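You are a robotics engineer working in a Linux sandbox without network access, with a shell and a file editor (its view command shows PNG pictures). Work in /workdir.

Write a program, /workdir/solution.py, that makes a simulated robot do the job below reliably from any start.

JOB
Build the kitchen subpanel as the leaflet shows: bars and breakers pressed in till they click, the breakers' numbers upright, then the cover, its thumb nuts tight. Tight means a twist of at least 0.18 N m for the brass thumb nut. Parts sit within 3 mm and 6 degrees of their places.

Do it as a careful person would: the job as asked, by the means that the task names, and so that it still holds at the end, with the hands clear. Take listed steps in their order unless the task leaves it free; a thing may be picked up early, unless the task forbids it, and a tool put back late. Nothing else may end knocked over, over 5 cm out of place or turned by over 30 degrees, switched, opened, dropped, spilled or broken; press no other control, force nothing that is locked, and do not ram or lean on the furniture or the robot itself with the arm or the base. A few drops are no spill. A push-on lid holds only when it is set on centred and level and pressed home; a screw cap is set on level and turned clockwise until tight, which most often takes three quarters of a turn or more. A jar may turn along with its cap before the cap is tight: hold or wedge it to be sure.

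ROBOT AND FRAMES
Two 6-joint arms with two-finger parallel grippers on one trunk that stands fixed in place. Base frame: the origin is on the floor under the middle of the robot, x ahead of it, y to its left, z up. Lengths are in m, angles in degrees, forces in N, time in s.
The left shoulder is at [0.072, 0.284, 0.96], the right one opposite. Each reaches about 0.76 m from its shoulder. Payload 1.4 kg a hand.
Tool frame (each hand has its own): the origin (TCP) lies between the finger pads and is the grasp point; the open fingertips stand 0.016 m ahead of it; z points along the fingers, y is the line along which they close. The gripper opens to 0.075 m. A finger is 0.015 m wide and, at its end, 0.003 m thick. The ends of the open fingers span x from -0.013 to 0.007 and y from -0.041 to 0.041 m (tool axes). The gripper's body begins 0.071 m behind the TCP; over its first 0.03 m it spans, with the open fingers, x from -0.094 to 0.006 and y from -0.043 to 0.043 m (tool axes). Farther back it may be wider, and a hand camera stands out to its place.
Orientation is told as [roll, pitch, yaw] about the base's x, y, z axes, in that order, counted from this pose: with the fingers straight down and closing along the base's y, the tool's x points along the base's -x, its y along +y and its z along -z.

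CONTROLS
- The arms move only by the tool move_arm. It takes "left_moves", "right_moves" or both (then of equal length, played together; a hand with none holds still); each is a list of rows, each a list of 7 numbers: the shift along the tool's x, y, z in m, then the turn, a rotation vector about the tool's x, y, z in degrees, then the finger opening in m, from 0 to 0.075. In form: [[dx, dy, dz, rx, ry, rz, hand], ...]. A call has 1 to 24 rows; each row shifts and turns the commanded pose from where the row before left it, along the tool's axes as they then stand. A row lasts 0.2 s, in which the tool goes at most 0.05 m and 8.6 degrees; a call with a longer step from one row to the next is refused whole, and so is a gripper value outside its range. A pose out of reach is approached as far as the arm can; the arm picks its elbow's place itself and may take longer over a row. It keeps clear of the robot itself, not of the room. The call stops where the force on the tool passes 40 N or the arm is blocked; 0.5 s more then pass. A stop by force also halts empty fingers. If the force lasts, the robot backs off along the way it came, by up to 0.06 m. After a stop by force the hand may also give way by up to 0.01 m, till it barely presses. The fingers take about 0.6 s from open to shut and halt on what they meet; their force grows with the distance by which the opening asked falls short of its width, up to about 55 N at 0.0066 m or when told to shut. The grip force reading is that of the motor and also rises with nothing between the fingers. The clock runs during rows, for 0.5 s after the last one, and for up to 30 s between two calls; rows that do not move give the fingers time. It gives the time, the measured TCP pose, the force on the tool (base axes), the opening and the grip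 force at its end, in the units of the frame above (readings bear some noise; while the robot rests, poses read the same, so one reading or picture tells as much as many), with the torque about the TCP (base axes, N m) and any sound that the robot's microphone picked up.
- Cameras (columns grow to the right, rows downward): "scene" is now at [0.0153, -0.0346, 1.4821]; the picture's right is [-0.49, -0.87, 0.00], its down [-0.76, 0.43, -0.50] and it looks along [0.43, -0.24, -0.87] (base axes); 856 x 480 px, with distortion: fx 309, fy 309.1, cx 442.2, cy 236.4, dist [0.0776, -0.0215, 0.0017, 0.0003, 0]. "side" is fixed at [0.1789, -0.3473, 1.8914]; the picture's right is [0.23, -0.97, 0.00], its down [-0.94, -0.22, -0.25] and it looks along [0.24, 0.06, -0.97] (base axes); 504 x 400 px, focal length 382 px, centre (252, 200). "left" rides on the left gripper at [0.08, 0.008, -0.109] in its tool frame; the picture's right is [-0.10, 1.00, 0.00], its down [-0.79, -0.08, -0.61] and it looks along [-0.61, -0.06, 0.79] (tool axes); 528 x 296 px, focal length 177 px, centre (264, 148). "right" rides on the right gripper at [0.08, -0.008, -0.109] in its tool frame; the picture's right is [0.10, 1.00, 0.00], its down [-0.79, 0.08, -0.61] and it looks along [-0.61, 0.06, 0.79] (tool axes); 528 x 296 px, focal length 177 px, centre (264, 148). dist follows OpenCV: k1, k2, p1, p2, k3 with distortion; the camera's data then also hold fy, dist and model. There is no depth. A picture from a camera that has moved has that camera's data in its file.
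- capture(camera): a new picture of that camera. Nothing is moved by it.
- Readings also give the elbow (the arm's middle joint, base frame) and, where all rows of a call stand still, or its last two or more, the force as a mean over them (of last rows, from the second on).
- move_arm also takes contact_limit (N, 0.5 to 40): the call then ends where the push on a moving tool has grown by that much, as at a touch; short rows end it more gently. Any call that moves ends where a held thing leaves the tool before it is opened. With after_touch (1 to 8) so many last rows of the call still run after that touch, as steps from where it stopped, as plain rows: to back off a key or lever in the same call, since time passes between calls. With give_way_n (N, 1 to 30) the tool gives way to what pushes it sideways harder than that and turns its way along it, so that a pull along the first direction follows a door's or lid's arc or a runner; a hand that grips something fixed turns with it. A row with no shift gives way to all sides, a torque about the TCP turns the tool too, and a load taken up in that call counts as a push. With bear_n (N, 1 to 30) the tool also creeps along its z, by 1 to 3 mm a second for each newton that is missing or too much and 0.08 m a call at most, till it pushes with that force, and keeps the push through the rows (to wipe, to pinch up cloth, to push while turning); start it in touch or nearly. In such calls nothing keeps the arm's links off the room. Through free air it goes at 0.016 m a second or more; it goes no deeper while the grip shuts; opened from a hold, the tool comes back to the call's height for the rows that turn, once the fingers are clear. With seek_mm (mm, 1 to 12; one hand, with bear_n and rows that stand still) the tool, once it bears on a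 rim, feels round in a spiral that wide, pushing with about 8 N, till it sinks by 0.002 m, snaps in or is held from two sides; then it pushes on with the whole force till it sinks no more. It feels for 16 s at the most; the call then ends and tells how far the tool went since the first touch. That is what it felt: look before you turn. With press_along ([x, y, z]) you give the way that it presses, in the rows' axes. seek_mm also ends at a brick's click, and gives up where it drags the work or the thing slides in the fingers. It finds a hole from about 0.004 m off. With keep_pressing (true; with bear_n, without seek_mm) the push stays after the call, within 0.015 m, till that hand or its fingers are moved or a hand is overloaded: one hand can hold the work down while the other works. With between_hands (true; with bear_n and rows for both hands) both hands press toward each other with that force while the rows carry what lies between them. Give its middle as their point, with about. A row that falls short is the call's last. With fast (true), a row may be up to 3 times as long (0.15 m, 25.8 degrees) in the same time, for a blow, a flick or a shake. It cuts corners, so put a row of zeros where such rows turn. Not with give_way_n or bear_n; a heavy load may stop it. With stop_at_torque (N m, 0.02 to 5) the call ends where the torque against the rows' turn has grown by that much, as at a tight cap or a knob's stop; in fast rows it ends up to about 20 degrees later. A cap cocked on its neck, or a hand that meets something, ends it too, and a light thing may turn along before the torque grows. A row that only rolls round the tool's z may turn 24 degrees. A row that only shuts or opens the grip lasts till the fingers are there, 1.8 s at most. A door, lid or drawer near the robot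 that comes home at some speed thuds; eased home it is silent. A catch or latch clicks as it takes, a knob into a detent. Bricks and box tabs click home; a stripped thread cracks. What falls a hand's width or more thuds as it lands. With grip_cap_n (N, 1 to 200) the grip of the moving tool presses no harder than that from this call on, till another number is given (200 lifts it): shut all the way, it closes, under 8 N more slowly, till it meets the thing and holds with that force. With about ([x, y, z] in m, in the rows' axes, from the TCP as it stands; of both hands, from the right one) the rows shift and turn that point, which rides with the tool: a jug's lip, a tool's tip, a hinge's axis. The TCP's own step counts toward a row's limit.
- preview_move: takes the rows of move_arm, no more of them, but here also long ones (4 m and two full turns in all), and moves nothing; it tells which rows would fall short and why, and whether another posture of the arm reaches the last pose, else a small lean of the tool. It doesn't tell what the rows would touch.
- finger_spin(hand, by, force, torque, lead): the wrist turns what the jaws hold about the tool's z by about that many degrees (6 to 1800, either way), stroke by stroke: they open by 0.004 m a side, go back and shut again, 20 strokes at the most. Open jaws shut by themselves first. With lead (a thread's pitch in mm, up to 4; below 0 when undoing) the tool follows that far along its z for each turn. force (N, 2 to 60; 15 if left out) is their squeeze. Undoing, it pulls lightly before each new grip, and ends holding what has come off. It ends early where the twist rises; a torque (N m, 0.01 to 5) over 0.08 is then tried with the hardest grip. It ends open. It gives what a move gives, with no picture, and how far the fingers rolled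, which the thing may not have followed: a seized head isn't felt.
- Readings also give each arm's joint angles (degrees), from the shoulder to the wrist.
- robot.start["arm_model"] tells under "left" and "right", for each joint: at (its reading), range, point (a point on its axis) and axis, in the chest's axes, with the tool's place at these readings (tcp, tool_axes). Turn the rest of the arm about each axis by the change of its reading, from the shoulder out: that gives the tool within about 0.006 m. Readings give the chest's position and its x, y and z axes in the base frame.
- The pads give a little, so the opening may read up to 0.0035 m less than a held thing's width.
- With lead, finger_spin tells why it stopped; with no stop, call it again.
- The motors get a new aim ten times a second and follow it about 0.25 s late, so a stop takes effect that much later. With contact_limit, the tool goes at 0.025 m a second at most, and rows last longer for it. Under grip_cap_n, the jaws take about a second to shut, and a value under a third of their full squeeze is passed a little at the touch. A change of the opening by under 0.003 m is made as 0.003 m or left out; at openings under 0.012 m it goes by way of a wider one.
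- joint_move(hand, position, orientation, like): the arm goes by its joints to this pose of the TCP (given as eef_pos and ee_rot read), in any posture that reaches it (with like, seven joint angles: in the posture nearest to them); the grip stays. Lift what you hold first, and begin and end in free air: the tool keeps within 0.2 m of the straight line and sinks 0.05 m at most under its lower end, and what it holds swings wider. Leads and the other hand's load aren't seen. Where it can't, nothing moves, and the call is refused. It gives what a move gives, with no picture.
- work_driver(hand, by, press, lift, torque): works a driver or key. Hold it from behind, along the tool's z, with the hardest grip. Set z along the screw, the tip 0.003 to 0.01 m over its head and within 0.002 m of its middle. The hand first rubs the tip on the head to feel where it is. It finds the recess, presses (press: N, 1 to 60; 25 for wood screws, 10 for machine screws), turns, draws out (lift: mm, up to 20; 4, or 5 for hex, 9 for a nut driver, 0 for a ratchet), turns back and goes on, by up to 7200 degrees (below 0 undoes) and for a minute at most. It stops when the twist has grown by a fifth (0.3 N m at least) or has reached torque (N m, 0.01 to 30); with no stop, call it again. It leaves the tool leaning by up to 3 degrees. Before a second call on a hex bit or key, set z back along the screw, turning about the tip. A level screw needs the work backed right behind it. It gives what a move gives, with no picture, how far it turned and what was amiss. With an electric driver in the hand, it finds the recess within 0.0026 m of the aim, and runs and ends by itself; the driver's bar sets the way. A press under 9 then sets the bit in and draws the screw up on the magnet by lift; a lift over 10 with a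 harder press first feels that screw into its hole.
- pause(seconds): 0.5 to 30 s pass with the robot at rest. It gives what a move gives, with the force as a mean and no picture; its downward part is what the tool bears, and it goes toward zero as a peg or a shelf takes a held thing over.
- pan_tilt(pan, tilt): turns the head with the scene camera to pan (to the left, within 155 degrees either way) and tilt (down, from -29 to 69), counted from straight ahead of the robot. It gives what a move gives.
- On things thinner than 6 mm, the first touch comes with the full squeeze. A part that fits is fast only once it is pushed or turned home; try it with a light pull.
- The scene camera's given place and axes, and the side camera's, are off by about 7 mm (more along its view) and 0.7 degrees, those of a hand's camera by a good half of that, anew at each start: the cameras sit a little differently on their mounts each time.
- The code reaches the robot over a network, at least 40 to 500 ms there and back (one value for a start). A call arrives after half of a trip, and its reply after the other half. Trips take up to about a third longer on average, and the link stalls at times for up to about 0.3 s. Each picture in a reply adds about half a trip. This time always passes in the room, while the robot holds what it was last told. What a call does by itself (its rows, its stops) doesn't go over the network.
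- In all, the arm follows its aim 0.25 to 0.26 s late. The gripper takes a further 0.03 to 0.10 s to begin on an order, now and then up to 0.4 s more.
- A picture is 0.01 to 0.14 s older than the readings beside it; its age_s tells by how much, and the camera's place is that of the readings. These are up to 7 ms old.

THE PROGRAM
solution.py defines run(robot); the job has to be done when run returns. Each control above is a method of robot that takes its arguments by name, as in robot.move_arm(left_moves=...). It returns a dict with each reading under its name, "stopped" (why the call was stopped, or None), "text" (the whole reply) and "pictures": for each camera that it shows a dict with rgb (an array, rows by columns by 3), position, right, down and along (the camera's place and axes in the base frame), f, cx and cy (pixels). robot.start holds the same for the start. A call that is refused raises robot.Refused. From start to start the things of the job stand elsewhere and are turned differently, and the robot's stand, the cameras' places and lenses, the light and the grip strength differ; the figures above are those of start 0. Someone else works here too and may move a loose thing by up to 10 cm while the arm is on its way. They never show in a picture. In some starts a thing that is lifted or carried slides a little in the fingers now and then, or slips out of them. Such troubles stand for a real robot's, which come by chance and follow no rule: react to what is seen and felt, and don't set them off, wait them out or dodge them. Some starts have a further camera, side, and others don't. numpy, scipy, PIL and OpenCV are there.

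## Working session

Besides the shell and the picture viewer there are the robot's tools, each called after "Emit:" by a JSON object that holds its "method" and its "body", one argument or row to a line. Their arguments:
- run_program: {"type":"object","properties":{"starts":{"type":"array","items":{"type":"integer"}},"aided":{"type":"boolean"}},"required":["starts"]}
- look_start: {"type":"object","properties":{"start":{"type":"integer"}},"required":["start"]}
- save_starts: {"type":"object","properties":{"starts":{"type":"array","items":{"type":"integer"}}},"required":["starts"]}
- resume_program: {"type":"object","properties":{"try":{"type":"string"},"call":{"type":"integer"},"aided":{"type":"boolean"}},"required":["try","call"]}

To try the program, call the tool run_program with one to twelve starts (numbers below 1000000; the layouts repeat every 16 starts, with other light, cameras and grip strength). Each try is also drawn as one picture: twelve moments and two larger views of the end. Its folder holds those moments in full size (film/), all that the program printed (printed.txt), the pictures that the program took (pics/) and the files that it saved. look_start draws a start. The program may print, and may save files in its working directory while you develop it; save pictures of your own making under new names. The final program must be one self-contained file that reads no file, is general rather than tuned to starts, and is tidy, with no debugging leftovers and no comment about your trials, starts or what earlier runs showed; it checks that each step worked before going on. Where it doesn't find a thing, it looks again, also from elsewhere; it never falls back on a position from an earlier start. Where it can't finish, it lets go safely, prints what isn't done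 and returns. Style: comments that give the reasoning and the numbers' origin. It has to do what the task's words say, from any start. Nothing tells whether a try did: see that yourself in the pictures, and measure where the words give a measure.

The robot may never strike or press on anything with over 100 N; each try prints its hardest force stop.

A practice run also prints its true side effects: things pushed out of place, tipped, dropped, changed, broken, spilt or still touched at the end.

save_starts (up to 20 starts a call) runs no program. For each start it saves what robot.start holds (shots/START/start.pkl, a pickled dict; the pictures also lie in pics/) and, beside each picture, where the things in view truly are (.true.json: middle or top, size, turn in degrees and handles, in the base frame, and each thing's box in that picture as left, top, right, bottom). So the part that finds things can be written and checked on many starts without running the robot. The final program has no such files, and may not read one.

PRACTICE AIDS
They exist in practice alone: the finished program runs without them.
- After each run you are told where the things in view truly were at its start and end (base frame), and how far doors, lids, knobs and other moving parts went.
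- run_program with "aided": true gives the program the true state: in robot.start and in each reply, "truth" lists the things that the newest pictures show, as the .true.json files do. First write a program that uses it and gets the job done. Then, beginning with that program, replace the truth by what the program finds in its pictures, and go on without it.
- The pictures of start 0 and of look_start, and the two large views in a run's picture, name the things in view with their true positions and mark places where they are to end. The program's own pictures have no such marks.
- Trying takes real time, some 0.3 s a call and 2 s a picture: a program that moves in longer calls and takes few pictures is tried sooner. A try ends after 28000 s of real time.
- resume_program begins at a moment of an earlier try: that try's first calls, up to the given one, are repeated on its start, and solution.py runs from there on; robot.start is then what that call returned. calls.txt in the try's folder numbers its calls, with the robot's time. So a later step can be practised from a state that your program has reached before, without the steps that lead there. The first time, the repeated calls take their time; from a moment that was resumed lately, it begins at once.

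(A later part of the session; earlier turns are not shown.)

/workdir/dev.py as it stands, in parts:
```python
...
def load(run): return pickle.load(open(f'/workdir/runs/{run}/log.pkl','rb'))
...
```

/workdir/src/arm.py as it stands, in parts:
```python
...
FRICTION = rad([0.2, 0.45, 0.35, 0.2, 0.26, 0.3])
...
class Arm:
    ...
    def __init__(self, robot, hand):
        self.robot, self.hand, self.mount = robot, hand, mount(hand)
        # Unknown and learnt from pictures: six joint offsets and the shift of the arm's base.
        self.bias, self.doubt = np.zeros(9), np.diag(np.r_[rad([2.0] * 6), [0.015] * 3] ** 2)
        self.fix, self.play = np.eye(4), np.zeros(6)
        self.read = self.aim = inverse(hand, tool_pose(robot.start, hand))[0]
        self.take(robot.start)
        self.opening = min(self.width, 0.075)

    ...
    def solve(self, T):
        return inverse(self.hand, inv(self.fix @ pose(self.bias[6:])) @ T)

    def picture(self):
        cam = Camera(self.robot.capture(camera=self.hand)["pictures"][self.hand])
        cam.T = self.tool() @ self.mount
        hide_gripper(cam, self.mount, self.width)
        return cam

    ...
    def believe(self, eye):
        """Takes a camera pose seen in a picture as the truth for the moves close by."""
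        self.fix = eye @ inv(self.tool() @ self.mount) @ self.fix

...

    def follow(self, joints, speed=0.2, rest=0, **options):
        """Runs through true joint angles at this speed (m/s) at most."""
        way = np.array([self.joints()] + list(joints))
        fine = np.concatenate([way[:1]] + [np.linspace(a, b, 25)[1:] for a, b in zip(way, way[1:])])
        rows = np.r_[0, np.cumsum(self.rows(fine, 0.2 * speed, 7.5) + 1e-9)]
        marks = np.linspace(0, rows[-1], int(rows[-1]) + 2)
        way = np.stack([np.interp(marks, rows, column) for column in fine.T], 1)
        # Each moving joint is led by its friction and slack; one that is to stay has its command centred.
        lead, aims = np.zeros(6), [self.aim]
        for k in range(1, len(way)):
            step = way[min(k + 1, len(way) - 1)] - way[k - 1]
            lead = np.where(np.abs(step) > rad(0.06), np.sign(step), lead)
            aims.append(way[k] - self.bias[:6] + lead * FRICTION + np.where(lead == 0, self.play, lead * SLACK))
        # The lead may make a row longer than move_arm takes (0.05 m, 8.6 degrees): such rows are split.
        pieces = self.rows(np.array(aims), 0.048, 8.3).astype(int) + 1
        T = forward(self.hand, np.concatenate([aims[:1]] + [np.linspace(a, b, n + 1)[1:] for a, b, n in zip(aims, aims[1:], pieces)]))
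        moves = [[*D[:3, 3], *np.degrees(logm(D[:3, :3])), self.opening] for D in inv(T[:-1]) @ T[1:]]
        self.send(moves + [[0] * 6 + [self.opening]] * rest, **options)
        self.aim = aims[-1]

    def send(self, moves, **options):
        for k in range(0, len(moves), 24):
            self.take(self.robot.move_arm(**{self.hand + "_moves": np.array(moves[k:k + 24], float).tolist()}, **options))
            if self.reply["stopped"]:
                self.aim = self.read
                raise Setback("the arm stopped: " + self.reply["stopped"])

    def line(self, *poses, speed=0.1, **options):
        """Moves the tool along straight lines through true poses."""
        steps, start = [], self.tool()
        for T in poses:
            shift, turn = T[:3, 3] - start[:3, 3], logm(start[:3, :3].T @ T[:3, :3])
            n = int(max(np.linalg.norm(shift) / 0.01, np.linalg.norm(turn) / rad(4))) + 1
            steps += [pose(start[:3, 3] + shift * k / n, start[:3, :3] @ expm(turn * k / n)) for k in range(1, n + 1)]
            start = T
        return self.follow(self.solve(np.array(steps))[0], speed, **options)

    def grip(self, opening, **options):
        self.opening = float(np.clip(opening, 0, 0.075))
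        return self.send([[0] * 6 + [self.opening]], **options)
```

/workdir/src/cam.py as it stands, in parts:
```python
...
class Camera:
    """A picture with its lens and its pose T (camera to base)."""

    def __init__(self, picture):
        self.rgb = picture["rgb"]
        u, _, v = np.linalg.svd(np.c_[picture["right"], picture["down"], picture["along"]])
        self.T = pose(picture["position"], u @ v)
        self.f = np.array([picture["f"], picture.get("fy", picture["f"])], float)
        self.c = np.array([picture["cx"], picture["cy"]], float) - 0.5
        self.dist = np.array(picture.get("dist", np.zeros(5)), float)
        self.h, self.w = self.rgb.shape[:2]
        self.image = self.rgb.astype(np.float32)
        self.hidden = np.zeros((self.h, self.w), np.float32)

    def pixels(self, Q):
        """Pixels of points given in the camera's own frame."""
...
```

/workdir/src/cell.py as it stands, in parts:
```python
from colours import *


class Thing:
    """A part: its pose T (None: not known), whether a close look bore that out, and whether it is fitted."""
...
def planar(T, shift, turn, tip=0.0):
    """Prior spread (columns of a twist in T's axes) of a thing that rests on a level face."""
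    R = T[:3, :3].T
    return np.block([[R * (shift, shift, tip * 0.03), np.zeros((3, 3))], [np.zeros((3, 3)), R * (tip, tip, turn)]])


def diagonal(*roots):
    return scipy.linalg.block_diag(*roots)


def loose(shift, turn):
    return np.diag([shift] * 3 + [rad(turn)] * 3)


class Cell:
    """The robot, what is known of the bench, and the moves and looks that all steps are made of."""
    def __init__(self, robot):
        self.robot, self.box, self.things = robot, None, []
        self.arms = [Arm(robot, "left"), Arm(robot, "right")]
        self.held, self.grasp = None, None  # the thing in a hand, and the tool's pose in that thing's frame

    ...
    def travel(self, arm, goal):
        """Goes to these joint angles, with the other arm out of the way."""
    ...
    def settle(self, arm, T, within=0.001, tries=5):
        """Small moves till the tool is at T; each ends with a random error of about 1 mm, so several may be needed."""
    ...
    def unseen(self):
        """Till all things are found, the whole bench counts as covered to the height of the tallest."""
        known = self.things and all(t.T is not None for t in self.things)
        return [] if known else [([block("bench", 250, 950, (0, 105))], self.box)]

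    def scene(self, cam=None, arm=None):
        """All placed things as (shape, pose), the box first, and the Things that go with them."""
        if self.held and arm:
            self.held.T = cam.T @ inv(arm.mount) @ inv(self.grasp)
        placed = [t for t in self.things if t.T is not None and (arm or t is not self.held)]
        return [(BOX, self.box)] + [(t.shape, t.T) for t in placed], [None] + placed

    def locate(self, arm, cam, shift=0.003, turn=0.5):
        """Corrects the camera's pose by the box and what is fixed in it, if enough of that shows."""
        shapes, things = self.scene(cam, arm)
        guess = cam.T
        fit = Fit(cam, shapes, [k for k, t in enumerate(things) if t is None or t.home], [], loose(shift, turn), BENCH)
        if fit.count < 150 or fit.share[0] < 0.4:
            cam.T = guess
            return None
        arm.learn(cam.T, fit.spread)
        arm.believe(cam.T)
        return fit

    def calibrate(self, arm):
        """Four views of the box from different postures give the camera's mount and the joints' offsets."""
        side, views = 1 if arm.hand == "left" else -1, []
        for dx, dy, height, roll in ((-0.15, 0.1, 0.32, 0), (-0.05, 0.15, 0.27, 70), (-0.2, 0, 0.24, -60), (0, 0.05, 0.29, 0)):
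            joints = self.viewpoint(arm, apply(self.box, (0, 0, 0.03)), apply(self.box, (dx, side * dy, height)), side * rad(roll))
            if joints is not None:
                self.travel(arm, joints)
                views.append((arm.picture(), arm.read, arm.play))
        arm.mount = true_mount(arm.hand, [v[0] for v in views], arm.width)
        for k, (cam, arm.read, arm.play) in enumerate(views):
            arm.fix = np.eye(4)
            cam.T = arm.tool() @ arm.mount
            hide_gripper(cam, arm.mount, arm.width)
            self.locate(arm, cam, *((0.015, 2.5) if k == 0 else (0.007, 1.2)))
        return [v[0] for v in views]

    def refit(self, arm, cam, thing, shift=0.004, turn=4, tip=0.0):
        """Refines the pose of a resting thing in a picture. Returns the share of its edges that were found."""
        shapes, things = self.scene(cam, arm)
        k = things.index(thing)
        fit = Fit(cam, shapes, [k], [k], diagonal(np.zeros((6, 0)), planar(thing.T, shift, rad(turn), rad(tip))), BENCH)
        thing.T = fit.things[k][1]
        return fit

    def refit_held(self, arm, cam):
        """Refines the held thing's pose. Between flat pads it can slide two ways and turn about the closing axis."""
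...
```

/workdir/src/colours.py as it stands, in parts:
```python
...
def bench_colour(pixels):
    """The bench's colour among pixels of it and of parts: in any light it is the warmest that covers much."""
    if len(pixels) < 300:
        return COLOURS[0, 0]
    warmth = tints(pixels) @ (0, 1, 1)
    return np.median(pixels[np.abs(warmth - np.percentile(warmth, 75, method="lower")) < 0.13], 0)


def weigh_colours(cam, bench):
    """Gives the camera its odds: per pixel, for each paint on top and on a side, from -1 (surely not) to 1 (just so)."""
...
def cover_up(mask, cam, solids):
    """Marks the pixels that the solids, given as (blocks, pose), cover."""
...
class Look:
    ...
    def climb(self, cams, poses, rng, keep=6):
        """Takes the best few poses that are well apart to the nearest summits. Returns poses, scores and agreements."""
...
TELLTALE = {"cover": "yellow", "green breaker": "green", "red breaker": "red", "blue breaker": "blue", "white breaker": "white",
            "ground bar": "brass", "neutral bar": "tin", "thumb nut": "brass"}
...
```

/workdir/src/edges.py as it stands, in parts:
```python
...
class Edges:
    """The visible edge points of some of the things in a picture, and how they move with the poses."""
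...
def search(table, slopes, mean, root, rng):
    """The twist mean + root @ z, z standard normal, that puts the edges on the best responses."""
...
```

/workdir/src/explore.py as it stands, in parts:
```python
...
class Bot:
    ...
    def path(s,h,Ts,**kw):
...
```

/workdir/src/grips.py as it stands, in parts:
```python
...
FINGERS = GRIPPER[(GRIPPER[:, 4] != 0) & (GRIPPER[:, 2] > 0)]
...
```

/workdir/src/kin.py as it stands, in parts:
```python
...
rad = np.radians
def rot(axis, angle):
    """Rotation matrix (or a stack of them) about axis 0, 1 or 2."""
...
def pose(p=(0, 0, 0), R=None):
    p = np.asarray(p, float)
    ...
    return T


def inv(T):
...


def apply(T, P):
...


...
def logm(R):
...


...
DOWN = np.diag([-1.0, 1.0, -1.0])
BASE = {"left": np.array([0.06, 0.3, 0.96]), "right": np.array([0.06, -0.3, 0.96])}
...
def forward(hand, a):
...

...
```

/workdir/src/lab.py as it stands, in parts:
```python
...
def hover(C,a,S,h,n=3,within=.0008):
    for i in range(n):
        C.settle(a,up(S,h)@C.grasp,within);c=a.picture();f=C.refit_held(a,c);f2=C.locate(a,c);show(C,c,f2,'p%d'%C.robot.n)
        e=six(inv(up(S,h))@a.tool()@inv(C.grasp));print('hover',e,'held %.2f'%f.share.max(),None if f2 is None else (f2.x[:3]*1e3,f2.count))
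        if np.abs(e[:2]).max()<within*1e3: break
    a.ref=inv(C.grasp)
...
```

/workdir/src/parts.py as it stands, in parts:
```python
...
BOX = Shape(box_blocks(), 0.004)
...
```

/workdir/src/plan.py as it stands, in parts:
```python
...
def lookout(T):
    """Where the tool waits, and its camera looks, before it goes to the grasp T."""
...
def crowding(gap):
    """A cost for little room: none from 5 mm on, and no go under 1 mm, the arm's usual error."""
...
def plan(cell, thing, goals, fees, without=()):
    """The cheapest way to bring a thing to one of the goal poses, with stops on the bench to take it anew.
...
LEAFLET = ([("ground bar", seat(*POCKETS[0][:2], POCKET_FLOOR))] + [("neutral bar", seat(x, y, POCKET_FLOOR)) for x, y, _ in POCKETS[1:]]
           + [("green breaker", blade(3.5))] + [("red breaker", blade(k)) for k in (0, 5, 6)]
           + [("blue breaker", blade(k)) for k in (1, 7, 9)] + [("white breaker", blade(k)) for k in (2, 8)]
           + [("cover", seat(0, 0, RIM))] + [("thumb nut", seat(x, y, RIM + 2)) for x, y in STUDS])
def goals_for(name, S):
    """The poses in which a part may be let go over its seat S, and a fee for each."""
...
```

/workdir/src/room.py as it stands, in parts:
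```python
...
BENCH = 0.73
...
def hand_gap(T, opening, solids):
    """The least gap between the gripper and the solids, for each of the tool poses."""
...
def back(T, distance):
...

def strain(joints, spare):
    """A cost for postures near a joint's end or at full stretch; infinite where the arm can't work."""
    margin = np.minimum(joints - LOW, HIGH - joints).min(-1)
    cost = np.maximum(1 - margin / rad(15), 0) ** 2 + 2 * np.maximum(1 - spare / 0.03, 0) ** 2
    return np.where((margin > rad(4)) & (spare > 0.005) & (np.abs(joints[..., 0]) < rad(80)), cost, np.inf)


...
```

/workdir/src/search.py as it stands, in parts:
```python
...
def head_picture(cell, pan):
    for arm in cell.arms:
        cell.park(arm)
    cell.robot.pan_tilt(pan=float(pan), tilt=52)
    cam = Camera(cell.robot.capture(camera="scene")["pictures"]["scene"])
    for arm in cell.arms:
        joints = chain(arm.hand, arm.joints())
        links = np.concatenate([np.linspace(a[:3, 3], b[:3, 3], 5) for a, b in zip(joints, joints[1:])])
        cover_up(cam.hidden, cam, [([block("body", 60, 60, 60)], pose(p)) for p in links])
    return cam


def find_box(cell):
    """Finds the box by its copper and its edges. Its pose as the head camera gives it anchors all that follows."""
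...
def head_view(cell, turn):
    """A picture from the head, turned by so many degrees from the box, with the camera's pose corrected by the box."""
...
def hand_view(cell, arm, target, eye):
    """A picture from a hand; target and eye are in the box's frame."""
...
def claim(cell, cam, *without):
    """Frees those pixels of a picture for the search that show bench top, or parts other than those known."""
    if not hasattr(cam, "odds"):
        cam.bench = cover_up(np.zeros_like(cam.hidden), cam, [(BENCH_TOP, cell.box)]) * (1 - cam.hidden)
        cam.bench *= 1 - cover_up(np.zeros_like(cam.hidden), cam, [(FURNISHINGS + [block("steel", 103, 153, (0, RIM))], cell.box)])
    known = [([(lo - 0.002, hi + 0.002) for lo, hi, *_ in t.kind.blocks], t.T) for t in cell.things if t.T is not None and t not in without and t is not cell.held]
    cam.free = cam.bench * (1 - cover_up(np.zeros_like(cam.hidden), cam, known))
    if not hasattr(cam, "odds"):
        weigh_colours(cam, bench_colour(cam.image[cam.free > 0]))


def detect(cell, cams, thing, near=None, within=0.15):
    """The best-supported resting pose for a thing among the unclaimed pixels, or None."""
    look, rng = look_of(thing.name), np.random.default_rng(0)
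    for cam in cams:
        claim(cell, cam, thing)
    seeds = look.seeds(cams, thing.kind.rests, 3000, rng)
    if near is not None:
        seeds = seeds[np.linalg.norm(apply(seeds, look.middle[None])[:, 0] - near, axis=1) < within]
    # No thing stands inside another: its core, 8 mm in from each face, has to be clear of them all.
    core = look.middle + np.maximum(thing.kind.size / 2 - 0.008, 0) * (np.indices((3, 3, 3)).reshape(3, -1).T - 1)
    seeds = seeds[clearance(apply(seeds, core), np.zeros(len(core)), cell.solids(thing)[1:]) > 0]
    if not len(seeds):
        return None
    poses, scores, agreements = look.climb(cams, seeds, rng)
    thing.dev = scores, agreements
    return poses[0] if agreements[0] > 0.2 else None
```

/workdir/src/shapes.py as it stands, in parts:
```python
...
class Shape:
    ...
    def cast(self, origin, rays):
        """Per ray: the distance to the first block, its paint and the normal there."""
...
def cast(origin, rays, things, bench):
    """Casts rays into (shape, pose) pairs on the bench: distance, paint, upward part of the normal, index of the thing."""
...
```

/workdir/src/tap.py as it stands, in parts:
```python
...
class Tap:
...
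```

```bash
cd /workdir; python - <<'E'
s=open('src/arm.py').read()
s=s.replace('''    def follow(self, joints, speed=0.2, rest=0, **options):
        """Runs through true joint angles at this speed (m/s) at most."""''','''    def follow(self, joints, speed=0.2, touch=False):
        """Runs through true joint angles at this speed (m/s) at most; with touch, the way may end against something."""''')
s=s.replace('''        self.send(moves + [[0] * 6 + [self.opening]] * rest, **options)
        self.aim = aims[-1]
''','''        self.send(moves)
        # In free air the command can't be farther from the reading than friction allows: so sag and drift are learnt.
        self.aim = aims[-1] if touch else self.read + np.clip(aims[-1] - self.read, -1.3 * FRICTION, 1.3 * FRICTION)
''')
s=s.replace("def line(self, *poses, speed=0.1, **options):","def line(self, *poses, speed=0.1, touch=False):")
s=s.replace("return self.follow(self.solve(np.array(steps))[0], speed, **options)","self.follow(self.solve(np.array(steps))[0], speed, touch)")
s=s.replace("        return self.send([[0] * 6 + [self.opening]], **options)","        self.send([[0] * 6 + [self.opening]], **options)")
s=s.replace('''            if self.reply["stopped"]:
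''','''            self.clicks += "snap" in str(self.reply.get("heard"))
            if self.reply["stopped"]:
''')
s=s.replace("self.fix, self.play = np.eye(4), np.zeros(6)","self.fix, self.play, self.clicks = np.eye(4), np.zeros(6), 0")
open('src/arm.py','w').write(s)

s=open('src/search.py').read()
s=s.replace('''    if not hasattr(cam, "odds"):
        weigh_colours(cam, bench_colour(cam.image[cam.free > 0]))
''','''    if not hasattr(cam, "odds"):
        # A picture with little bench in it goes by the last one of its camera that had enough.
        if cam.free.sum() > 6000:
            cell.bench_colours[cam.name] = bench_colour(cam.image[cam.free > 0])
        weigh_colours(cam, cell.bench_colours.get(cam.name, COLOURS[0, 0]))
''')
s=s.replace('''cam = Camera(cell.robot.capture(camera="scene")["pictures"]["scene"])''','''cam = Camera(cell.robot, "scene")''')
s=s.replace('''    """The best-supported resting pose for a thing among the unclaimed pixels, or None."""''','''    """The best-supported resting poses for a thing among the unclaimed pixels, the best first."""''')
s=s.replace('''        return None
    poses, scores, agreements = look.climb(cams, seeds, rng)
    thing.dev = scores, agreements
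    return poses[0] if agreements[0] > 0.2 else None
''','''        return []
    poses, scores, agreements = look.climb(cams, seeds, rng)
    return list(poses[(agreements > 0.2) & (scores > 0.6 * scores[0])])


def weigh_poses(cell, arm, cam, thing, poses):
    """Draws the scene pixel by pixel with the thing at each pose.

    Returns per pose: by how much it beats the scene without the thing, per pixel of it, and the number of those pixels."""
    shapes, things = cell.scene(cam, arm)
    mask = cover_up(np.zeros_like(cam.hidden), cam, [([(thing.shape.low, thing.shape.high)], T) for T in poses]) * (1 - cam.hidden)
    step = int(mask.sum() / 4000) + 1
    v, u = np.argwhere(mask)[::step].T
    eye, rays = cam.T[:3, 3], cam.rays(np.c_[u, v])
    behind, paint, up, _ = cast(eye, rays, [s for s, t in zip(shapes, things) if t is not thing], BENCH)
    # Bench in deep shade looks like a side of it.
    without, rows = np.maximum(cam.odds[v, u, 2 * paint + (up < 0.5)], np.where(paint == 0, cam.odds[v, u, 1], -1)), []
    for T in poses:
        dist, paint, up, which = cast(eye, rays, [(thing.shape, T)], BENCH)
        front = (which == 0) & (dist < behind)
        rows.append((step * (cam.odds[v, u, 2 * paint + (up < 0.5)] - without)[front].sum(), step * front.sum()))
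    return np.array(rows, float).T


def examine(cell, arm, cam, thing, reach=0.02):
    """Sets a thing's pose by a close picture, trying it also the other way round. Returns whether it is there."""
    claim(cell, cam, thing)
    old = thing.T
    poses = [old] + ([] if thing.sure else detect(cell, [cam], thing, thing.middle, reach)[:3])
    found = []
    for T in poses:
        for flip in (0, np.pi) if "breaker" in thing.name and not thing.sure else (0,):
            thing.T = T @ pose((0, 0, 0), rot(2, flip))
            fit = cell.refit(arm, cam, thing)
            found.append((thing.T, fit.share.max()))
    gains, areas = weigh_poses(cell, arm, cam, thing, [T for T, _ in found])
    shares = np.array([share for _, share in found])
    k = (gains * np.where(gains > 0, 0.3 + shares, 1)).argmax()
    note("examine", thing.name, fmt(gains / (areas + 1), 2), fmt(areas[k], 0), fmt(shares, 2), k, fmt(six(inv(old) @ found[k][0]), 0))  #dev
    show(cell, cam, [found[k][0]], thing)  #dev
    thing.sure = areas[k] > 150 and gains[k] > 0.15 * areas[k] and shares[k] > 0.3
    thing.T = found[k][0] if thing.sure else old
    return thing.sure


def survey_views(cell):
    """Pictures of the whole bench, in sets, each from other places than the one before."""
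    left, right = cell.arms
    for shift in (0, 0.06, -0.05):
        cams = [head_view(cell, -18 + 250 * shift)]
        for arm, spots in ((left, ((0.14, 0.05), (-0.17, 0))), (right, ((0.14, -0.1), (0.08, -0.33), (-0.12, -0.42), (-0.16, -0.2)))):
            for x, y in spots:
                cams += hand_view(cell, arm, (x, y + shift, 0), (x - 0.03, y + 2 * shift, 0.26))
        yield cams


def find_missing(cell, cams):
    for thing in cell.things:
        if thing.T is None:
            thing.T, thing.sure = next(iter(detect(cell, cams, thing)), None), False
    return all(thing.T is not None for thing in cell.things)


def survey(cell, cams=()):
    """Looks over the bench till all things are found."""
    cams = list(cams)
    for more in survey_views(cell):
        cams += more
        if find_missing(cell, cams):
            break


def look_again(cell, arm, thing, centre):
    """Finds a thing that is not where it was: first from above that place, then over the whole bench."""
    thing.T, cams, (x, y, _) = None, [], apply(inv(cell.box), centre)
    for dx, dy in ((-0.05, 0), (-0.08, 0.1), (-0.08, -0.1)):
        cams += hand_view(cell, arm, (x, y, 0), (x + dx, y + dy, 0.27))
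        if len(cams) > 1 and find_missing(cell, cams):
            return
    survey(cell, cams)
''')
open('src/search.py','w').write(s)

s=open('src/cam.py').read()
s=s.replace('''    """A picture with its lens and its pose T (camera to base)."""

    def __init__(self, picture):
        self.rgb = picture["rgb"]
''','''    """A new picture from the named camera, with its lens and its pose T (camera to base)."""

    def __init__(self, robot, name):
        picture = robot.capture(camera=name)["pictures"][name]
        self.name, self.rgb = name, picture["rgb"]
''')
open('src/cam.py','w').write(s)
s=open('src/arm.py').read()
s=s.replace('''Camera(self.robot.capture(camera=self.hand)["pictures"][self.hand])''','Camera(self.robot, self.hand)')
open('src/arm.py','w').write(s)
s=open('src/cell.py').read()
s=s.replace("self.robot, self.box, self.things = robot, None, []","self.robot, self.box, self.things, self.bench_colours = robot, None, [], {}")
s=s.replace('''        fit = Fit(cam, shapes, [k for k, t in enumerate(things) if t is None or t.home], [], loose(shift, turn), BENCH)
''','''        fit = Fit(cam, shapes, [k for k, t in enumerate(things) if t is None or t.home], [], loose(shift, turn), BENCH)
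        self.last_locate = (fit.count, fit.share[0], fit.x * 1e3)  #dev
''')
s=s.replace("from colours import *\n","from colours import *\nfrom devlog import *  #dev\n")
open('src/cell.py','w').write(s)
E
cat > src/devlog.py <<'E'
"""Development only: notes and marked-up pictures."""
from colours import *
import os
class D: robot=None;n=0;f=None
def six(T): return np.r_[T[:3,3]*1e3,np.degrees(logm(T[:3,:3]))]
def fmt(v,n=1): return '['+' '.join('%.*f'%(n,x) for x in np.ravel(v))+']'
def note(*a,loud=False):
    s='%d t%.0f '%(D.robot.n,D.robot.last['t']) if D.robot else ''
    s+=' '.join(map(str,a))
    if D.robot is None or loud: print(s,flush=True)
    if D.robot:
        D.f=D.f or open('notes.txt','w');D.f.write(s+'\n');D.f.flush()
def show(cell,cam,poses=(),thing=None,arm=None):
    if D.robot is None: return
    shapes=[(BOX,cell.box)]+[(t.shape,t.T) for t in cell.things if t.T is not None and t is not thing]+[(thing.shape,T) for T in poses]
    e=Edges(cam,shapes,range(len(shapes)),BENCH)
    im=cv2.resize(cam.rgb[:240,:,::-1] if cam.name!='scene' else cam.rgb[...,::-1],None,fx=2,fy=2,interpolation=cv2.INTER_CUBIC);im=(255*(im/255.)**.7).astype('uint8')
    for u,w in zip(e.uv,e.which): cv2.circle(im,tuple(((u+.5)*16-4).round().astype(int)),5,(255,0,255) if w>=len(shapes)-len(poses) else (0,255,0),-1,cv2.LINE_AA,3)
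    cv2.putText(im,str(D.robot.n),(5,im.shape[0]-8),0,.7,(0,255,255),2)
    os.makedirs('m',exist_ok=True);cv2.imwrite('m/%d.jpg'%D.robot.n,im)
def save(C,name):
    import pickle
    r=C.robot;C.robot=None
    for a in C.arms: a.robot=None
    os.makedirs('c',exist_ok=True);pickle.dump(C,open('c/%d.cell'%r.n,'wb'));note('saved',name)
    C.robot=r
    for a in C.arms: a.robot=r
def restore(robot,run,n):
    import pickle
    C=pickle.load(open('/workdir/runs/%s/c/%d.cell'%(run,n),'rb'));C.robot=robot;robot.n=n
    for a in C.arms: a.robot=robot
    return C
E
cat > src/work.py <<'E'
from plan import *


def widest(cell, thing, tools, width, most=0.02):
    """The widest opening, up to most beyond the thing's width, at which the gripper keeps clear at these poses."""
    openings = np.minimum(width + np.arange(most, 0.005, -0.002), 0.075)
    gaps = [hand_gap(np.array(tools), opening, cell.solids(thing)[1:]).min() for opening in openings]
    return openings[np.argmax(np.minimum(gaps, 0.004) + 0.3 * openings)]


def look_closely(cell, arm, thing):
    """Brings the map of a thing and its neighbours, and the tool's place among them, up to date."""
    cam = arm.picture()
    located = cell.locate(arm, cam)
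    if not examine(cell, arm, cam, thing):
        thing.sure = False
        if not examine(cell, arm, cam, thing, 0.13):
            return False
    # That the thing rests on the bench tells the camera's height and tilt, also where the box is out of sight.
    shapes, things = cell.scene(cam, arm)
    k = things.index(thing)
    fit = Fit(cam, shapes, [k, 0] if located else [k], [k], diagonal(loose(0.002, 0.3), planar(thing.T, 0.003, rad(2))), BENCH, False)
    thing.T = fit.things[k][1]
    arm.believe(cam.T)
    note("close", "located" if located else "", cell.last_locate[0], "%.2f" % cell.last_locate[1], fmt(cell.last_locate[2][:3]), fmt(fit.x[:3] * 1e3))  #dev
    for other in cell.things:
        if other is not thing and other.T is not None and not other.home and np.linalg.norm(other.middle - thing.middle) < 0.13:
            old = other.T
            if cell.refit(arm, cam, other, 0.003, 3).share.max() < 0.45:
                other.T = old
    return True


def take(cell, arm, thing, g):
    """Picks a thing up with its grasp number g. Returns False if a look shows that the plan no longer holds."""
    G, width, planned = thing.kind.tools[g], thing.kind.widths[g], thing.T
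    arm.grip(widest(cell, thing, [planned @ G], width))
    cell.travel(arm, arm.solve(lookout(planned @ G))[0])
    if not look_closely(cell, arm, thing):
        look_again(cell, arm, thing, thing.middle)
        return False
    thing.T = min(thing.T @ thing.kind.turns, key=lambda T: np.linalg.norm(T - planned))
    T = thing.T @ G
    opening = widest(cell, thing, [T], width)
    if (np.linalg.norm((T - planned @ G)[:3, 3]) > 0.015 or np.linalg.norm((T - planned @ G)[:3, :3]) > 0.3
            or not np.isfinite(strain(*arm.solve(T), 0.5)) or hand_gap(T[None], opening, cell.solids(thing)[1:])[0] < 0):
        note("replan", fmt(six(inv(planned) @ thing.T)), strain(*arm.solve(T), 0.5))  #dev
        return False
    arm.grip(opening)
    height = max(0.012, thing.middle[2] * 2 - BENCH - T[2, 3] + 0.018)
    cell.settle(arm, up(T, min(height, 0.035)), 0.0015, 3)
    arm.line(T, speed=0.06)
    cell.settle(arm, T, 0.0013, 3)
    miss = six(inv(T) @ arm.tool())  #dev
    arm.grip(0)
    note("gripped", fmt(miss), "w %.1f of %.1f, open %.0f" % (arm.width * 1e3, width * 1e3, opening * 1e3))  #dev
    # The pads give by up to 3.5 mm.
    if not -0.005 < arm.width - width < 0.002:
        thing.sure = False
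        arm.grip(opening)
        arm.line(up(T, 0.035))
        return False
    cell.held, cell.grasp, cell.carrier = thing, inv(thing.T) @ arm.tool(), arm
    cell.grasp = cell.grasp @ pose((0, (inv(cell.grasp) @ G)[1, 3], 0))
    arm.line(up(arm.tool(), 0.03))
    return True


def hover(cell, arm, T, within, tries=4):
    """Brings the held thing to pose T by pictures of it and of the box. Returns whether the box was seen."""
    for k in range(tries):
        cell.settle(arm, T @ cell.grasp, within, 3)
        cam, before = arm.picture(), cell.grasp
        fit = cell.refit_held(arm, cam)
        located = cell.locate(arm, cam)
        miss = inv(T) @ arm.tool() @ inv(cell.grasp)
        note("hover", fmt(six(miss)), "held %.2f" % fit.share.max(), fmt(six(inv(before) @ cell.grasp)), cell.last_locate[0], "%.2f" % cell.last_locate[1], fmt(cell.last_locate[2][:3]))  #dev
        cell.scene(cam, arm); show(cell, cam, [cell.held.T], cell.held)  #dev
        if np.linalg.norm(miss[:3, 3]) < 2 * within:
            break
    return located is not None


def carry(cell, arm, T, within):
    joints, spare = arm.solve(T @ cell.grasp)
    cell.travel(arm, joints)
    return hover(cell, arm, T, within)


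def let_go(cell, arm, T):
    """Opens the fingers on the held thing, which comes to rest at T, and draws the hand away."""
    thing, tool = cell.held, arm.tool()
    arm.grip(widest(cell, thing, [tool], arm.width + 0.001, 0.012))
    cell.held, thing.T = None, T
    arm.line(up(back(tool, 0.012), 0.012), lookout(tool), speed=0.08)


def put_down(cell, arm, T):
    """Sets the held thing on the bench at pose T."""
    carry(cell, arm, up(T, 0.02), 0.003)
    arm.line(up(T, -0.003) @ cell.grasp, speed=0.04, touch=True)
    note("down", fmt(six(inv(T) @ arm.tool() @ inv(cell.grasp))))  #dev
    let_go(cell, arm, T)


def fingertip(cell, arm, point, solids):
    """The best pose of the shut gripper that puts its lowest point on a point."""
    rng = np.random.default_rng(0)
    n, away = 3000, np.arctan2(*(point - BASE[arm.hand])[1::-1])
    # The hand leans about its closing axis, so that both fingers bear.
    R = rot(2, away + rng.uniform(-1, 1, n) + np.pi * rng.integers(2, size=n)) @ rot(1, rng.uniform(-0.9, 0.9, n)) @ DOWN
    low = ((R @ FINGERS[:, :3].T)[:, 2] - FINGERS[:, 3]).argmin(1)
    tools = pose(point - (R @ (FINGERS[low, :3] * (1, 0, 1))[..., None])[..., 0] + FINGERS[low, 3:4] * (0, 0, 1), R)
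    cost = strain(*arm.solve(tools)) + strain(*arm.solve(up(tools, -0.06))) + 3 * (1 + R[:, 2, 2])
    cost += np.abs(arm.solve(tools)[0] - arm.joints()).max(1) * 0.2 + np.abs(arm.solve(tools)[0][:, 4])
    best = np.argsort(cost)[:200]
    cost = cost[best] + crowding(hand_gap(up(tools[best], 0.005), 0.0, solids))
    return tools[best[cost.argmin()]], cost.min()


def press(cell, arm, thing, S, spot):
    """Presses a part into its seat S with the shut fingertips on a spot of it, till it clicks."""
    T, cost = fingertip(cell, arm, apply(S, spot), cell.solids())
    arm.grip(0)
    cell.travel(arm, arm.solve(up(T, 0.025))[0])
    cam = arm.picture()
    cell.locate(arm, cam)
    thing.T = S
    fit = cell.refit(arm, cam, thing, 0.002, 2, 3)
    note("seated", fmt(six(inv(S) @ thing.T)), "%.2f" % fit.share.max(), "cost %.1f lean %.0f" % (cost, np.degrees(np.arccos(-T[2, 2]))))  #dev
    show(cell, cam, [thing.T], thing)  #dev
    cell.settle(arm, up(T, 0.006), 0.0012)
    clicks = arm.clicks
    try:
        for depth in (0.004, 0.02, 0.035, 0.05, 0.065, 0.08, 0.095):
            arm.lean_on(up(T, -depth))
            note("press", depth, fmt((arm.tool() - T)[:3, 3] * 1e3), fmt(arm.force), arm.reply.get("heard"))  #dev
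            if arm.clicks > clicks:
                break
    finally:
        arm.lean_on(T, 0.2)
        arm.line(up(T, 0.025))
    return arm.clicks > clicks


def fit_bar(cell, arm, thing, S, goal):
    carry(cell, arm, up(goal, 0.014), 0.001)
    arm.line(up(goal, -0.002) @ cell.grasp, speed=0.03, touch=True)
    note("bar down", fmt(six(inv(goal) @ arm.tool() @ inv(cell.grasp))))  #dev
    let_go(cell, arm, S)
    return press(cell, arm, thing, S, (0, 0, 0.023))


def fit_breaker(cell, arm, thing, S, goal):
    """A breaker's neighbours leave it 0.8 mm. So it goes in rolled: low edge first, then sliding down one of them."""
    half, top = thing.kind.size[1] / 2, 0.0603
    sides = [np.sign(y) for y in ((inv(S) @ t.T)[1, 3] for t in cell.things if t.home and "breaker" in t.name) if abs(y) < half + 0.03]
    side, solids = sides[0] if sides else 0, cell.solids()
    free = next(h for h in np.arange(0, 0.02, 0.001) if hand_gap(up(S, h)[None] @ cell.grasp, arm.width + 0.008, solids)[0] > 0.001)

    def rolled(depth, roll, gap):
        """The pose with the low edge so deep under the neighbour's top, and the face so far from that one's edge."""
        edge = pose((0, side * half, 0))
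        return S @ pose((0, side * (0.0008 - gap - max(depth, 0) * np.tan(rad(roll))), top - depth)) @ edge @ pose((0, 0, 0), rot(0, -side * rad(roll))) @ inv(edge)

    carry(cell, arm, rolled(-0.012, 7, 0.004) if sides else up(S, 0.03), 0.001)
    if sides:
        arm.line(*[rolled(*step) @ cell.grasp for step in ((0.002, 7, 0.004), (0.003, 7, -0.001), (0.016, 3, -0.0005), (0.024, 2, 0))], speed=0.02, touch=True)
        miss = inv(rolled(0.024, 2, 0)) @ arm.tool() @ inv(cell.grasp)
        note("between", fmt(six(miss)), fmt(arm.force))  #dev
    arm.line(up(S, free) @ cell.grasp, speed=0.03, touch=True)
    note("breaker down", free, fmt(six(inv(up(S, free)) @ arm.tool() @ inv(cell.grasp))), fmt(arm.force))  #dev
    let_go(cell, arm, S)
    return press(cell, arm, thing, S, (0.008, 0, top))


def install(cell, name, S):
    """Brings one part of this name to its seat S, planning anew after every step."""
    goals, fees = goals_for(name, S)
    for _ in range(12):
        options = [(*plan(cell, t, goals, fees), t) for t in cell.things if t.name == name and not t.home and t.T is not None]
        cost, steps, thing = min(options, key=lambda option: option[0])
        if steps is None:
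            return False
        note("plan", name, "%.1f" % cost, desc(thing, steps))  #dev
        save(cell, name)  #dev
        arm, g, thing.T, goal = steps[0]
        if not take(cell, arm, thing, g):
            continue
        if len(steps) > 1:
            put_down(cell, arm, goal)
            continue
        done = FITTERS[name.split()[-1]](cell, arm, thing, S, goal)
        thing.T, thing.home = S, True
        return done
    return False


FITTERS = dict(bar=fit_bar, breaker=fit_breaker)
STOCK = [name for name in TELLTALE for part, _ in LEAFLET if part == name]


def begin(cell):
    cell.things = [Thing(name) for name in STOCK]
    cams = [find_box(cell)]
    for arm in cell.arms:
        cams += cell.calibrate(arm)
    survey(cell, cams)
E
cat >> src/devlog.py <<'E'
def restof(k,T): return 'USSEEX'[int(np.argmax(k.rests[:,2,:3]@T[2,:3]))]
def desc(t,steps):
    k=t.kind;o=restof(k,t.T)+fmt(t.middle[:2]*1e3,0)
    for a,g,A,B in steps:
        lean=lambda T:np.degrees(np.arccos(-(T@k.tools[g])[2,2]))
        o+='-%s%s%.0f/%.0f-%s'%(a.hand[0],'xyz'[np.abs(k.tools[g][:3,1]).argmax()],lean(A),lean(B),restof(k,B))
    return o
E
python - <<'E'
s=open('/workdir/src/room.py').read()
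s=s.replace('''def strain(joints, spare):
    """A cost for postures near a joint's end or at full stretch; infinite where the arm can't work."""''','''def strain(joints, spare, care=1.0):
    """A cost for postures near a joint's end or at full stretch; infinite where the arm can't work with that much care."""''')
s=s.replace("(margin > rad(4)) & (spare > 0.005)","(margin > care * rad(4)) & (spare > care * 0.005)")
open('/workdir/src/room.py','w').write(s)
s=open('/workdir/src/arm.py').read()
s=s.replace('''    def grip(self''','''    def lean_on(self, T, speed=0.03):
        """Takes the command straight to a pose beyond what the tool touches; the soft joints turn that into force."""
        aim = self.solve(T)[0] - self.bias[:6] + self.play
        D = inv(forward(self.hand, self.aim)) @ forward(self.hand, aim)
        n = int(self.rows(np.array([self.aim, aim]), 0.2 * speed, 7.5)[0]) + 1
        step = scipy.linalg.fractional_matrix_power(D, 1 / n).real
        self.send([[*step[:3, 3], *np.degrees(logm(step[:3, :3])), self.opening]] * n + [[0] * 6 + [self.opening]] * 2)
        self.aim = aim

    def grip(self''')
open('/workdir/src/arm.py','w').write(s)
E
cat > solution.py <<'E'
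import sys,os,pickle,traceback
os.environ['OPENBLAS_NUM_THREADS']='1'
sys.path[:0]=['/workdir/src','/workdir']
from work import *
from tap import Tap
def run(robot):
    cv2.setNumThreads(1)
    D.robot=robot=Tap(robot);C=Cell(robot)
    begin(C)
    note('missing',[t.name for t in C.things if t.T is None],loud=True)
    try:
        for name,S in LEAFLET[:12]:
            note(name,install(C,name,C.box@S),loud=True)
    except Exception: note(traceback.format_exc()[-900:],loud=True)
E
python -c "
import sys;sys.path[:0]=['/workdir/src']
import work;print(work.STOCK)"
```

```text
['cover', 'green breaker', 'red breaker', 'red breaker', 'red breaker', 'blue breaker', 'blue breaker', 'blue breaker', 'white breaker', 'white breaker', 'ground bar', 'neutral bar', 'neutral bar', 'thumb nut', 'thumb nut', 'thumb nut', 'thumb nut']
```

```bash
cd /workdir; python - <<'E'
s=open('/workdir/src/arm.py').read()
a=s.index('    def lean_on');b=s.index('    def grip(self')
s=s[:a]+'''    def lean_on(self, T, speed=0.03):
        """Takes the command straight to a pose beyond what the tool touches; the soft joints turn that into force."""
        aim = self.solve(T)[0] - self.bias[:6] + self.play
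        self.command([self.aim, aim, aim, aim], 0.2 * speed)
        self.aim = aim

'''+s[b:]
a=s.index('        # The lead may make a row');b=s.index('        # In free air the command')
s=s[:a]+"        self.command(aims)\n"+s[b:]
s=s.replace('''    def send(self''','''    def command(self, aims, shift=0.048):
        """Sends joint aims as rows, split to stay within this shift and within what move_arm takes (0.05 m, 8.6 degrees)."""
        pieces = self.rows(np.array(aims), shift, 8.3).astype(int) + 1
        T = forward(self.hand, np.concatenate([aims[:1]] + [np.linspace(a, b, n + 1)[1:] for a, b, n in zip(aims, aims[1:], pieces)]))
        self.send([[*D[:3, 3], *np.degrees(logm(D[:3, :3])), self.opening] for D in inv(T[:-1]) @ T[1:]])

    def send(self''')
open('/workdir/src/arm.py','w').write(s)
E
sed -n 55,110p src/arm.py
```

```text
        T = expected(self.bias)
        J = np.array([gap(T, expected(self.bias + 1e-5 * e)) / 1e-5 for e in np.eye(9)]).T
        # What constant offsets don't explain: about 1 mm and 0.2 degrees.
        S = J @ self.doubt @ J.T + spread + np.diag(np.r_[[0.001] * 3, rad([0.2] * 3)] ** 2)
        K = self.doubt @ J.T @ np.linalg.inv(S)
        self.bias, self.doubt = self.bias + K @ gap(T, eye), self.doubt - K @ S @ K.T

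    def believe(self, eye):
        """Takes a camera pose seen in a picture as the truth for the moves close by."""
        self.fix = eye @ inv(self.tool() @ self.mount) @ self.fix

    def rows(self, joints, shift, turn):
        """How many rows of this shift (m) and turn (degrees) each step between the joint angles takes."""
        T = forward(self.hand, joints)
        D = inv(T[:-1]) @ T[1:]
        return np.maximum(np.linalg.norm(D[:, :3, 3], axis=1) / shift, np.linalg.norm(logm(D[:, :3, :3]), axis=1) / rad(turn))

    def follow(self, joints, speed=0.2, touch=False):
        """Runs through true joint angles at this speed (m/s) at most; with touch, the way may end against something."""
        way = np.array([self.joints()] + list(joints))
        fine = np.concatenate([way[:1]] + [np.linspace(a, b, 25)[1:] for a, b in zip(way, way[1:])])
        rows = np.r_[0, np.cumsum(self.rows(fine, 0.2 * speed, 7.5) + 1e-9)]
        marks = np.linspace(0, rows[-1], int(rows[-1]) + 2)
        way = np.stack([np.interp(marks, rows, column) for column in fine.T], 1)
        # Each moving joint is led by its friction and slack; one that is to stay has its command centred.
        lead, aims = np.zeros(6), [self.aim]
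        for k in range(1, len(way)):
            step = way[min(k + 1, len(way) - 1)] - way[k - 1]
            lead = np.where(np.abs(step) > rad(0.06), np.sign(step), lead)
            aims.append(way[k] - self.bias[:6] + lead * FRICTION + np.where(lead == 0, self.play, lead * SLACK))
        self.command(aims)
        # In free air the command can't be farther from the reading than friction allows: so sag and drift are learnt.
        self.aim = aims[-1] if touch else self.read + np.clip(aims[-1] - self.read, -1.3 * FRICTION, 1.3 * FRICTION)

    def command(self, aims, shift=0.048):
        """Sends joint aims as rows, split to stay within this shift and within what move_arm takes (0.05 m, 8.6 degrees)."""
        pieces = self.rows(np.array(aims), shift, 8.3).astype(int) + 1
        T = forward(self.hand, np.concatenate([aims[:1]] + [np.linspace(a, b, n + 1)[1:] for a, b, n in zip(aims, aims[1:], pieces)]))
        self.send([[*D[:3, 3], *np.degrees(logm(D[:3, :3])), self.opening] for D in inv(T[:-1]) @ T[1:]])

    def send(self, moves, **options):
        for k in range(0, len(moves), 24):
            self.take(self.robot.move_arm(**{self.hand + "_moves": np.array(moves[k:k + 24], float).tolist()}, **options))
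            self.clicks += "snap" in str(self.reply.get("heard"))
            if self.reply["stopped"]:
                self.aim = self.read
                raise Setback("the arm stopped: " + self.reply["stopped"])

    def line(self, *poses, speed=0.1, touch=False):
        """Moves the tool along straight lines through true poses."""
        steps, start = [], self.tool()
        for T in poses:
            shift, turn = T[:3, 3] - start[:3, 3], logm(start[:3, :3].T @ T[:3, :3])
            n = int(max(np.linalg.norm(shift) / 0.01, np.linalg.norm(turn) / rad(4))) + 1
            steps += [pose(start[:3, 3] + shift * k / n, start[:3, :3] @ expm(turn * k / n)) for k in range(1, n + 1)]
```

Emit:
{"method": "run_program", "body": {
  "starts": [1,5],
  "aided": true
}}

```text
start 1: the program crashed; ended at 98 s after 39 calls; force stops 0; side effects: none; picture: runs/015_start1/film.png
truly, at the start (base frame, m): grey subpanel cover middle [0.517, 0.306, 0.74], turned 0.0 degrees; red breaker middle [0.501, -0.222, 0.742], turned 66.0 degrees; blue breaker middle [0.47, -0.399, 0.742], turned -66.0 degrees; white breaker middle [0.616, -0.375, 0.742], turned 147.0 degrees; wide green breaker middle [0.716, -0.079, 0.755], turned -20.0 degrees; red breaker middle [0.321, -0.164, 0.742], turned -18.0 degrees; red breaker middle [0.391, -0.27, 0.742], turned 93.0 degrees; blue breaker middle [0.38, -0.335, 0.764], turned -88.0 degrees; white breaker middle [0.355, -0.399, 0.742], turned -54.0 degrees; blue breaker middle [0.669, -0.238, 0.742], turned -77.0 degrees; short neutral bar middle [0.351, 0.073, 0.737], turned -62.0 degrees; short neutral bar middle [0.425, -0.002, 0.737], turned 92.0 degrees; long brass ground bar middle [0.416, 0.106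, 0.737], turned 82.0 degrees; brass thumb nut middle [0.32, 0.188, 0.738], turned -46.0 degrees; brass thumb nut middle [0.379, -0.026, 0.738], turned 85.0 degrees; brass thumb nut middle [0.418, -0.167, 0.738], turned -94.0 degrees
truly, at the end (base frame, m): grey subpanel cover middle [0.517, 0.306, 0.74], turned 0.0 degrees; red breaker middle [0.501, -0.222, 0.742], turned 66.0 degrees; blue breaker middle [0.47, -0.399, 0.742], turned -66.0 degrees; white breaker middle [0.616, -0.375, 0.742], turned 147.0 degrees; wide green breaker middle [0.716, -0.079, 0.755], turned -20.0 degrees; red breaker middle [0.321, -0.164, 0.742], turned -18.0 degrees; red breaker middle [0.391, -0.27, 0.742], turned 93.0 degrees; blue breaker middle [0.38, -0.335, 0.764], turned -88.0 degrees; white breaker middle [0.355, -0.399, 0.742], turned -54.0 degrees; blue breaker middle [0.669, -0.238, 0.742], turned -77.0 degrees; short neutral bar middle [0.351, 0.073, 0.737], turned -62.0 degrees; short neutral bar middle [0.425, -0.002, 0.737], turned 92.0 degrees; long brass ground bar middle [0.416, 0.106, 0.737], turned 82.0 degrees; brass thumb nut middle [0.32, 0.188, 0.738], turned -46.0 degrees; brass thumb nut middle [0.379, -0.026, 0.738], turned 85.0 degrees; brass thumb nut middle [0.418, -0.167, 0.738], turned -94.0 degrees
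Traceback (most recent call last):
  File "solution.py", line 9, in run
    begin(C)
    ~~~~~^^^
  File "/workdir/src/work.py", line 208, in begin
    survey(cell, cams)
    ~~~~~~^^^^^^^^^^^^
  File "/workdir/src/search.py", line 155, in survey
    if find_missing(cell, cams):
       ~~~~~~~~~~~~^^^^^^^^^^^^
  File "/workdir/src/search.py", line 146, in find_missing
    thing.T, thing.sure = next(iter(detect(cell, cams, thing)), None), False
                                    ~~~~~~^^^^^^^^^^^^^^^^^^^
  File "/workdir/src/search.py", line 79, in detect
    claim(cell, cam, thing)
    ~~~~~^^^^^^^^^^^^^^^^^^
  File "/workdir/src/search.py", line 67, in claim
    cam.free = cam.bench * (1 - cover_up(np.zeros_like(cam.hidden), cam, known))
               ^^^^^^^^^
AttributeError: 'Camera' object has no attribute 'bench'

start 5: the program crashed; ended at 83 s after 38 calls; force stops 0; side effects: none; picture: runs/015_start5/film.png
truly, at the start (base frame, m): grey subpanel cover middle [0.566, 0.296, 0.74], turned -13.0 degrees; red breaker middle [0.733, -0.074, 0.742], turned 0.0 degrees; blue breaker middle [0.517, -0.42, 0.742], turned -79.0 degrees; white breaker middle [0.72, -0.357, 0.742], turned -124.0 degrees; wide green breaker middle [0.378, -0.209, 0.755], turned 73.0 degrees; red breaker middle [0.432, -0.447, 0.764], turned 12.0 degrees; red breaker middle [0.375, -0.419, 0.742], turned -85.0 degrees; blue breaker middle [0.472, -0.312, 0.742], turned 81.0 degrees; white breaker middle [0.616, -0.304, 0.742], turned -127.0 degrees; blue breaker middle [0.717, -0.204, 0.742], turned 136.0 degrees; short neutral bar middle [0.385, 0.091, 0.742], turned -94.0 degrees; short neutral bar middle [0.423, 0.058, 0.737], turned 91.0 degrees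; long brass ground bar middle [0.4, -0.068, 0.742], turned -81.0 degrees; brass thumb nut middle [0.347, 0.059, 0.738], turned -92.0 degrees; brass thumb nut middle [0.551, -0.214, 0.738], turned 80.0 degrees; brass thumb nut middle [0.351, -0.05, 0.738], turned -92.0 degrees
truly, at the end (base frame, m): grey subpanel cover middle [0.566, 0.296, 0.74], turned -13.0 degrees; red breaker middle [0.733, -0.074, 0.742], turned 0.0 degrees; blue breaker middle [0.517, -0.42, 0.742], turned -79.0 degrees; white breaker middle [0.72, -0.357, 0.742], turned -124.0 degrees; wide green breaker middle [0.378, -0.209, 0.755], turned 73.0 degrees; red breaker middle [0.432, -0.447, 0.764], turned 12.0 degrees; red breaker middle [0.375, -0.419, 0.742], turned -85.0 degrees; blue breaker middle [0.472, -0.312, 0.742], turned 81.0 degrees; white breaker middle [0.616, -0.304, 0.742], turned -127.0 degrees; blue breaker middle [0.717, -0.204, 0.742], turned 136.0 degrees; short neutral bar middle [0.385, 0.091, 0.742], turned -94.0 degrees; short neutral bar middle [0.423, 0.058, 0.737], turned 91.0 degrees; long brass ground bar middle [0.4, -0.068, 0.742], turned -81.0 degrees; brass thumb nut middle [0.347, 0.059, 0.738], turned -92.0 degrees; brass thumb nut middle [0.551, -0.214, 0.738], turned 80.0 degrees; brass thumb nut middle [0.351, -0.05, 0.738], turned -92.0 degrees
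Traceback (most recent call last):
  File "solution.py", line 9, in run
    begin(C)
    ~~~~~^^^
  File "/workdir/src/work.py", line 208, in begin
    survey(cell, cams)
    ~~~~~~^^^^^^^^^^^^
  File "/workdir/src/search.py", line 155, in survey
    if find_missing(cell, cams):
       ~~~~~~~~~~~~^^^^^^^^^^^^
  File "/workdir/src/search.py", line 146, in find_missing
    thing.T, thing.sure = next(iter(detect(cell, cams, thing)), None), False
                                    ~~~~~~^^^^^^^^^^^^^^^^^^^
  File "/workdir/src/search.py", line 79, in detect
    claim(cell, cam, thing)
    ~~~~~^^^^^^^^^^^^^^^^^^
  File "/workdir/src/search.py", line 67, in claim
    cam.free = cam.bench * (1 - cover_up(np.zeros_like(cam.hidden), cam, known))
               ^^^^^^^^^
AttributeError: 'Camera' object has no attribute 'bench'
```

```bash
cd /workdir; python - <<'E'
s=open('src/search.py').read()
s=s.replace('''    if not hasattr(cam, "odds"):
        cam.bench =''','''    first = cam.bench is None
    if first:
        cam.bench =''')
s=s.replace('''    if not hasattr(cam, "odds"):
        # A picture''','''    if first:
        # A picture''')
open('src/search.py','w').write(s)
s=open('src/cam.py').read()
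s=s.replace('''        self.hidden = np.zeros((self.h, self.w), np.float32)
''','''        self.hidden, self.bench = np.zeros((self.h, self.w), np.float32), None
''')
open('src/cam.py','w').write(s)
E
```

```text
(no output)
```

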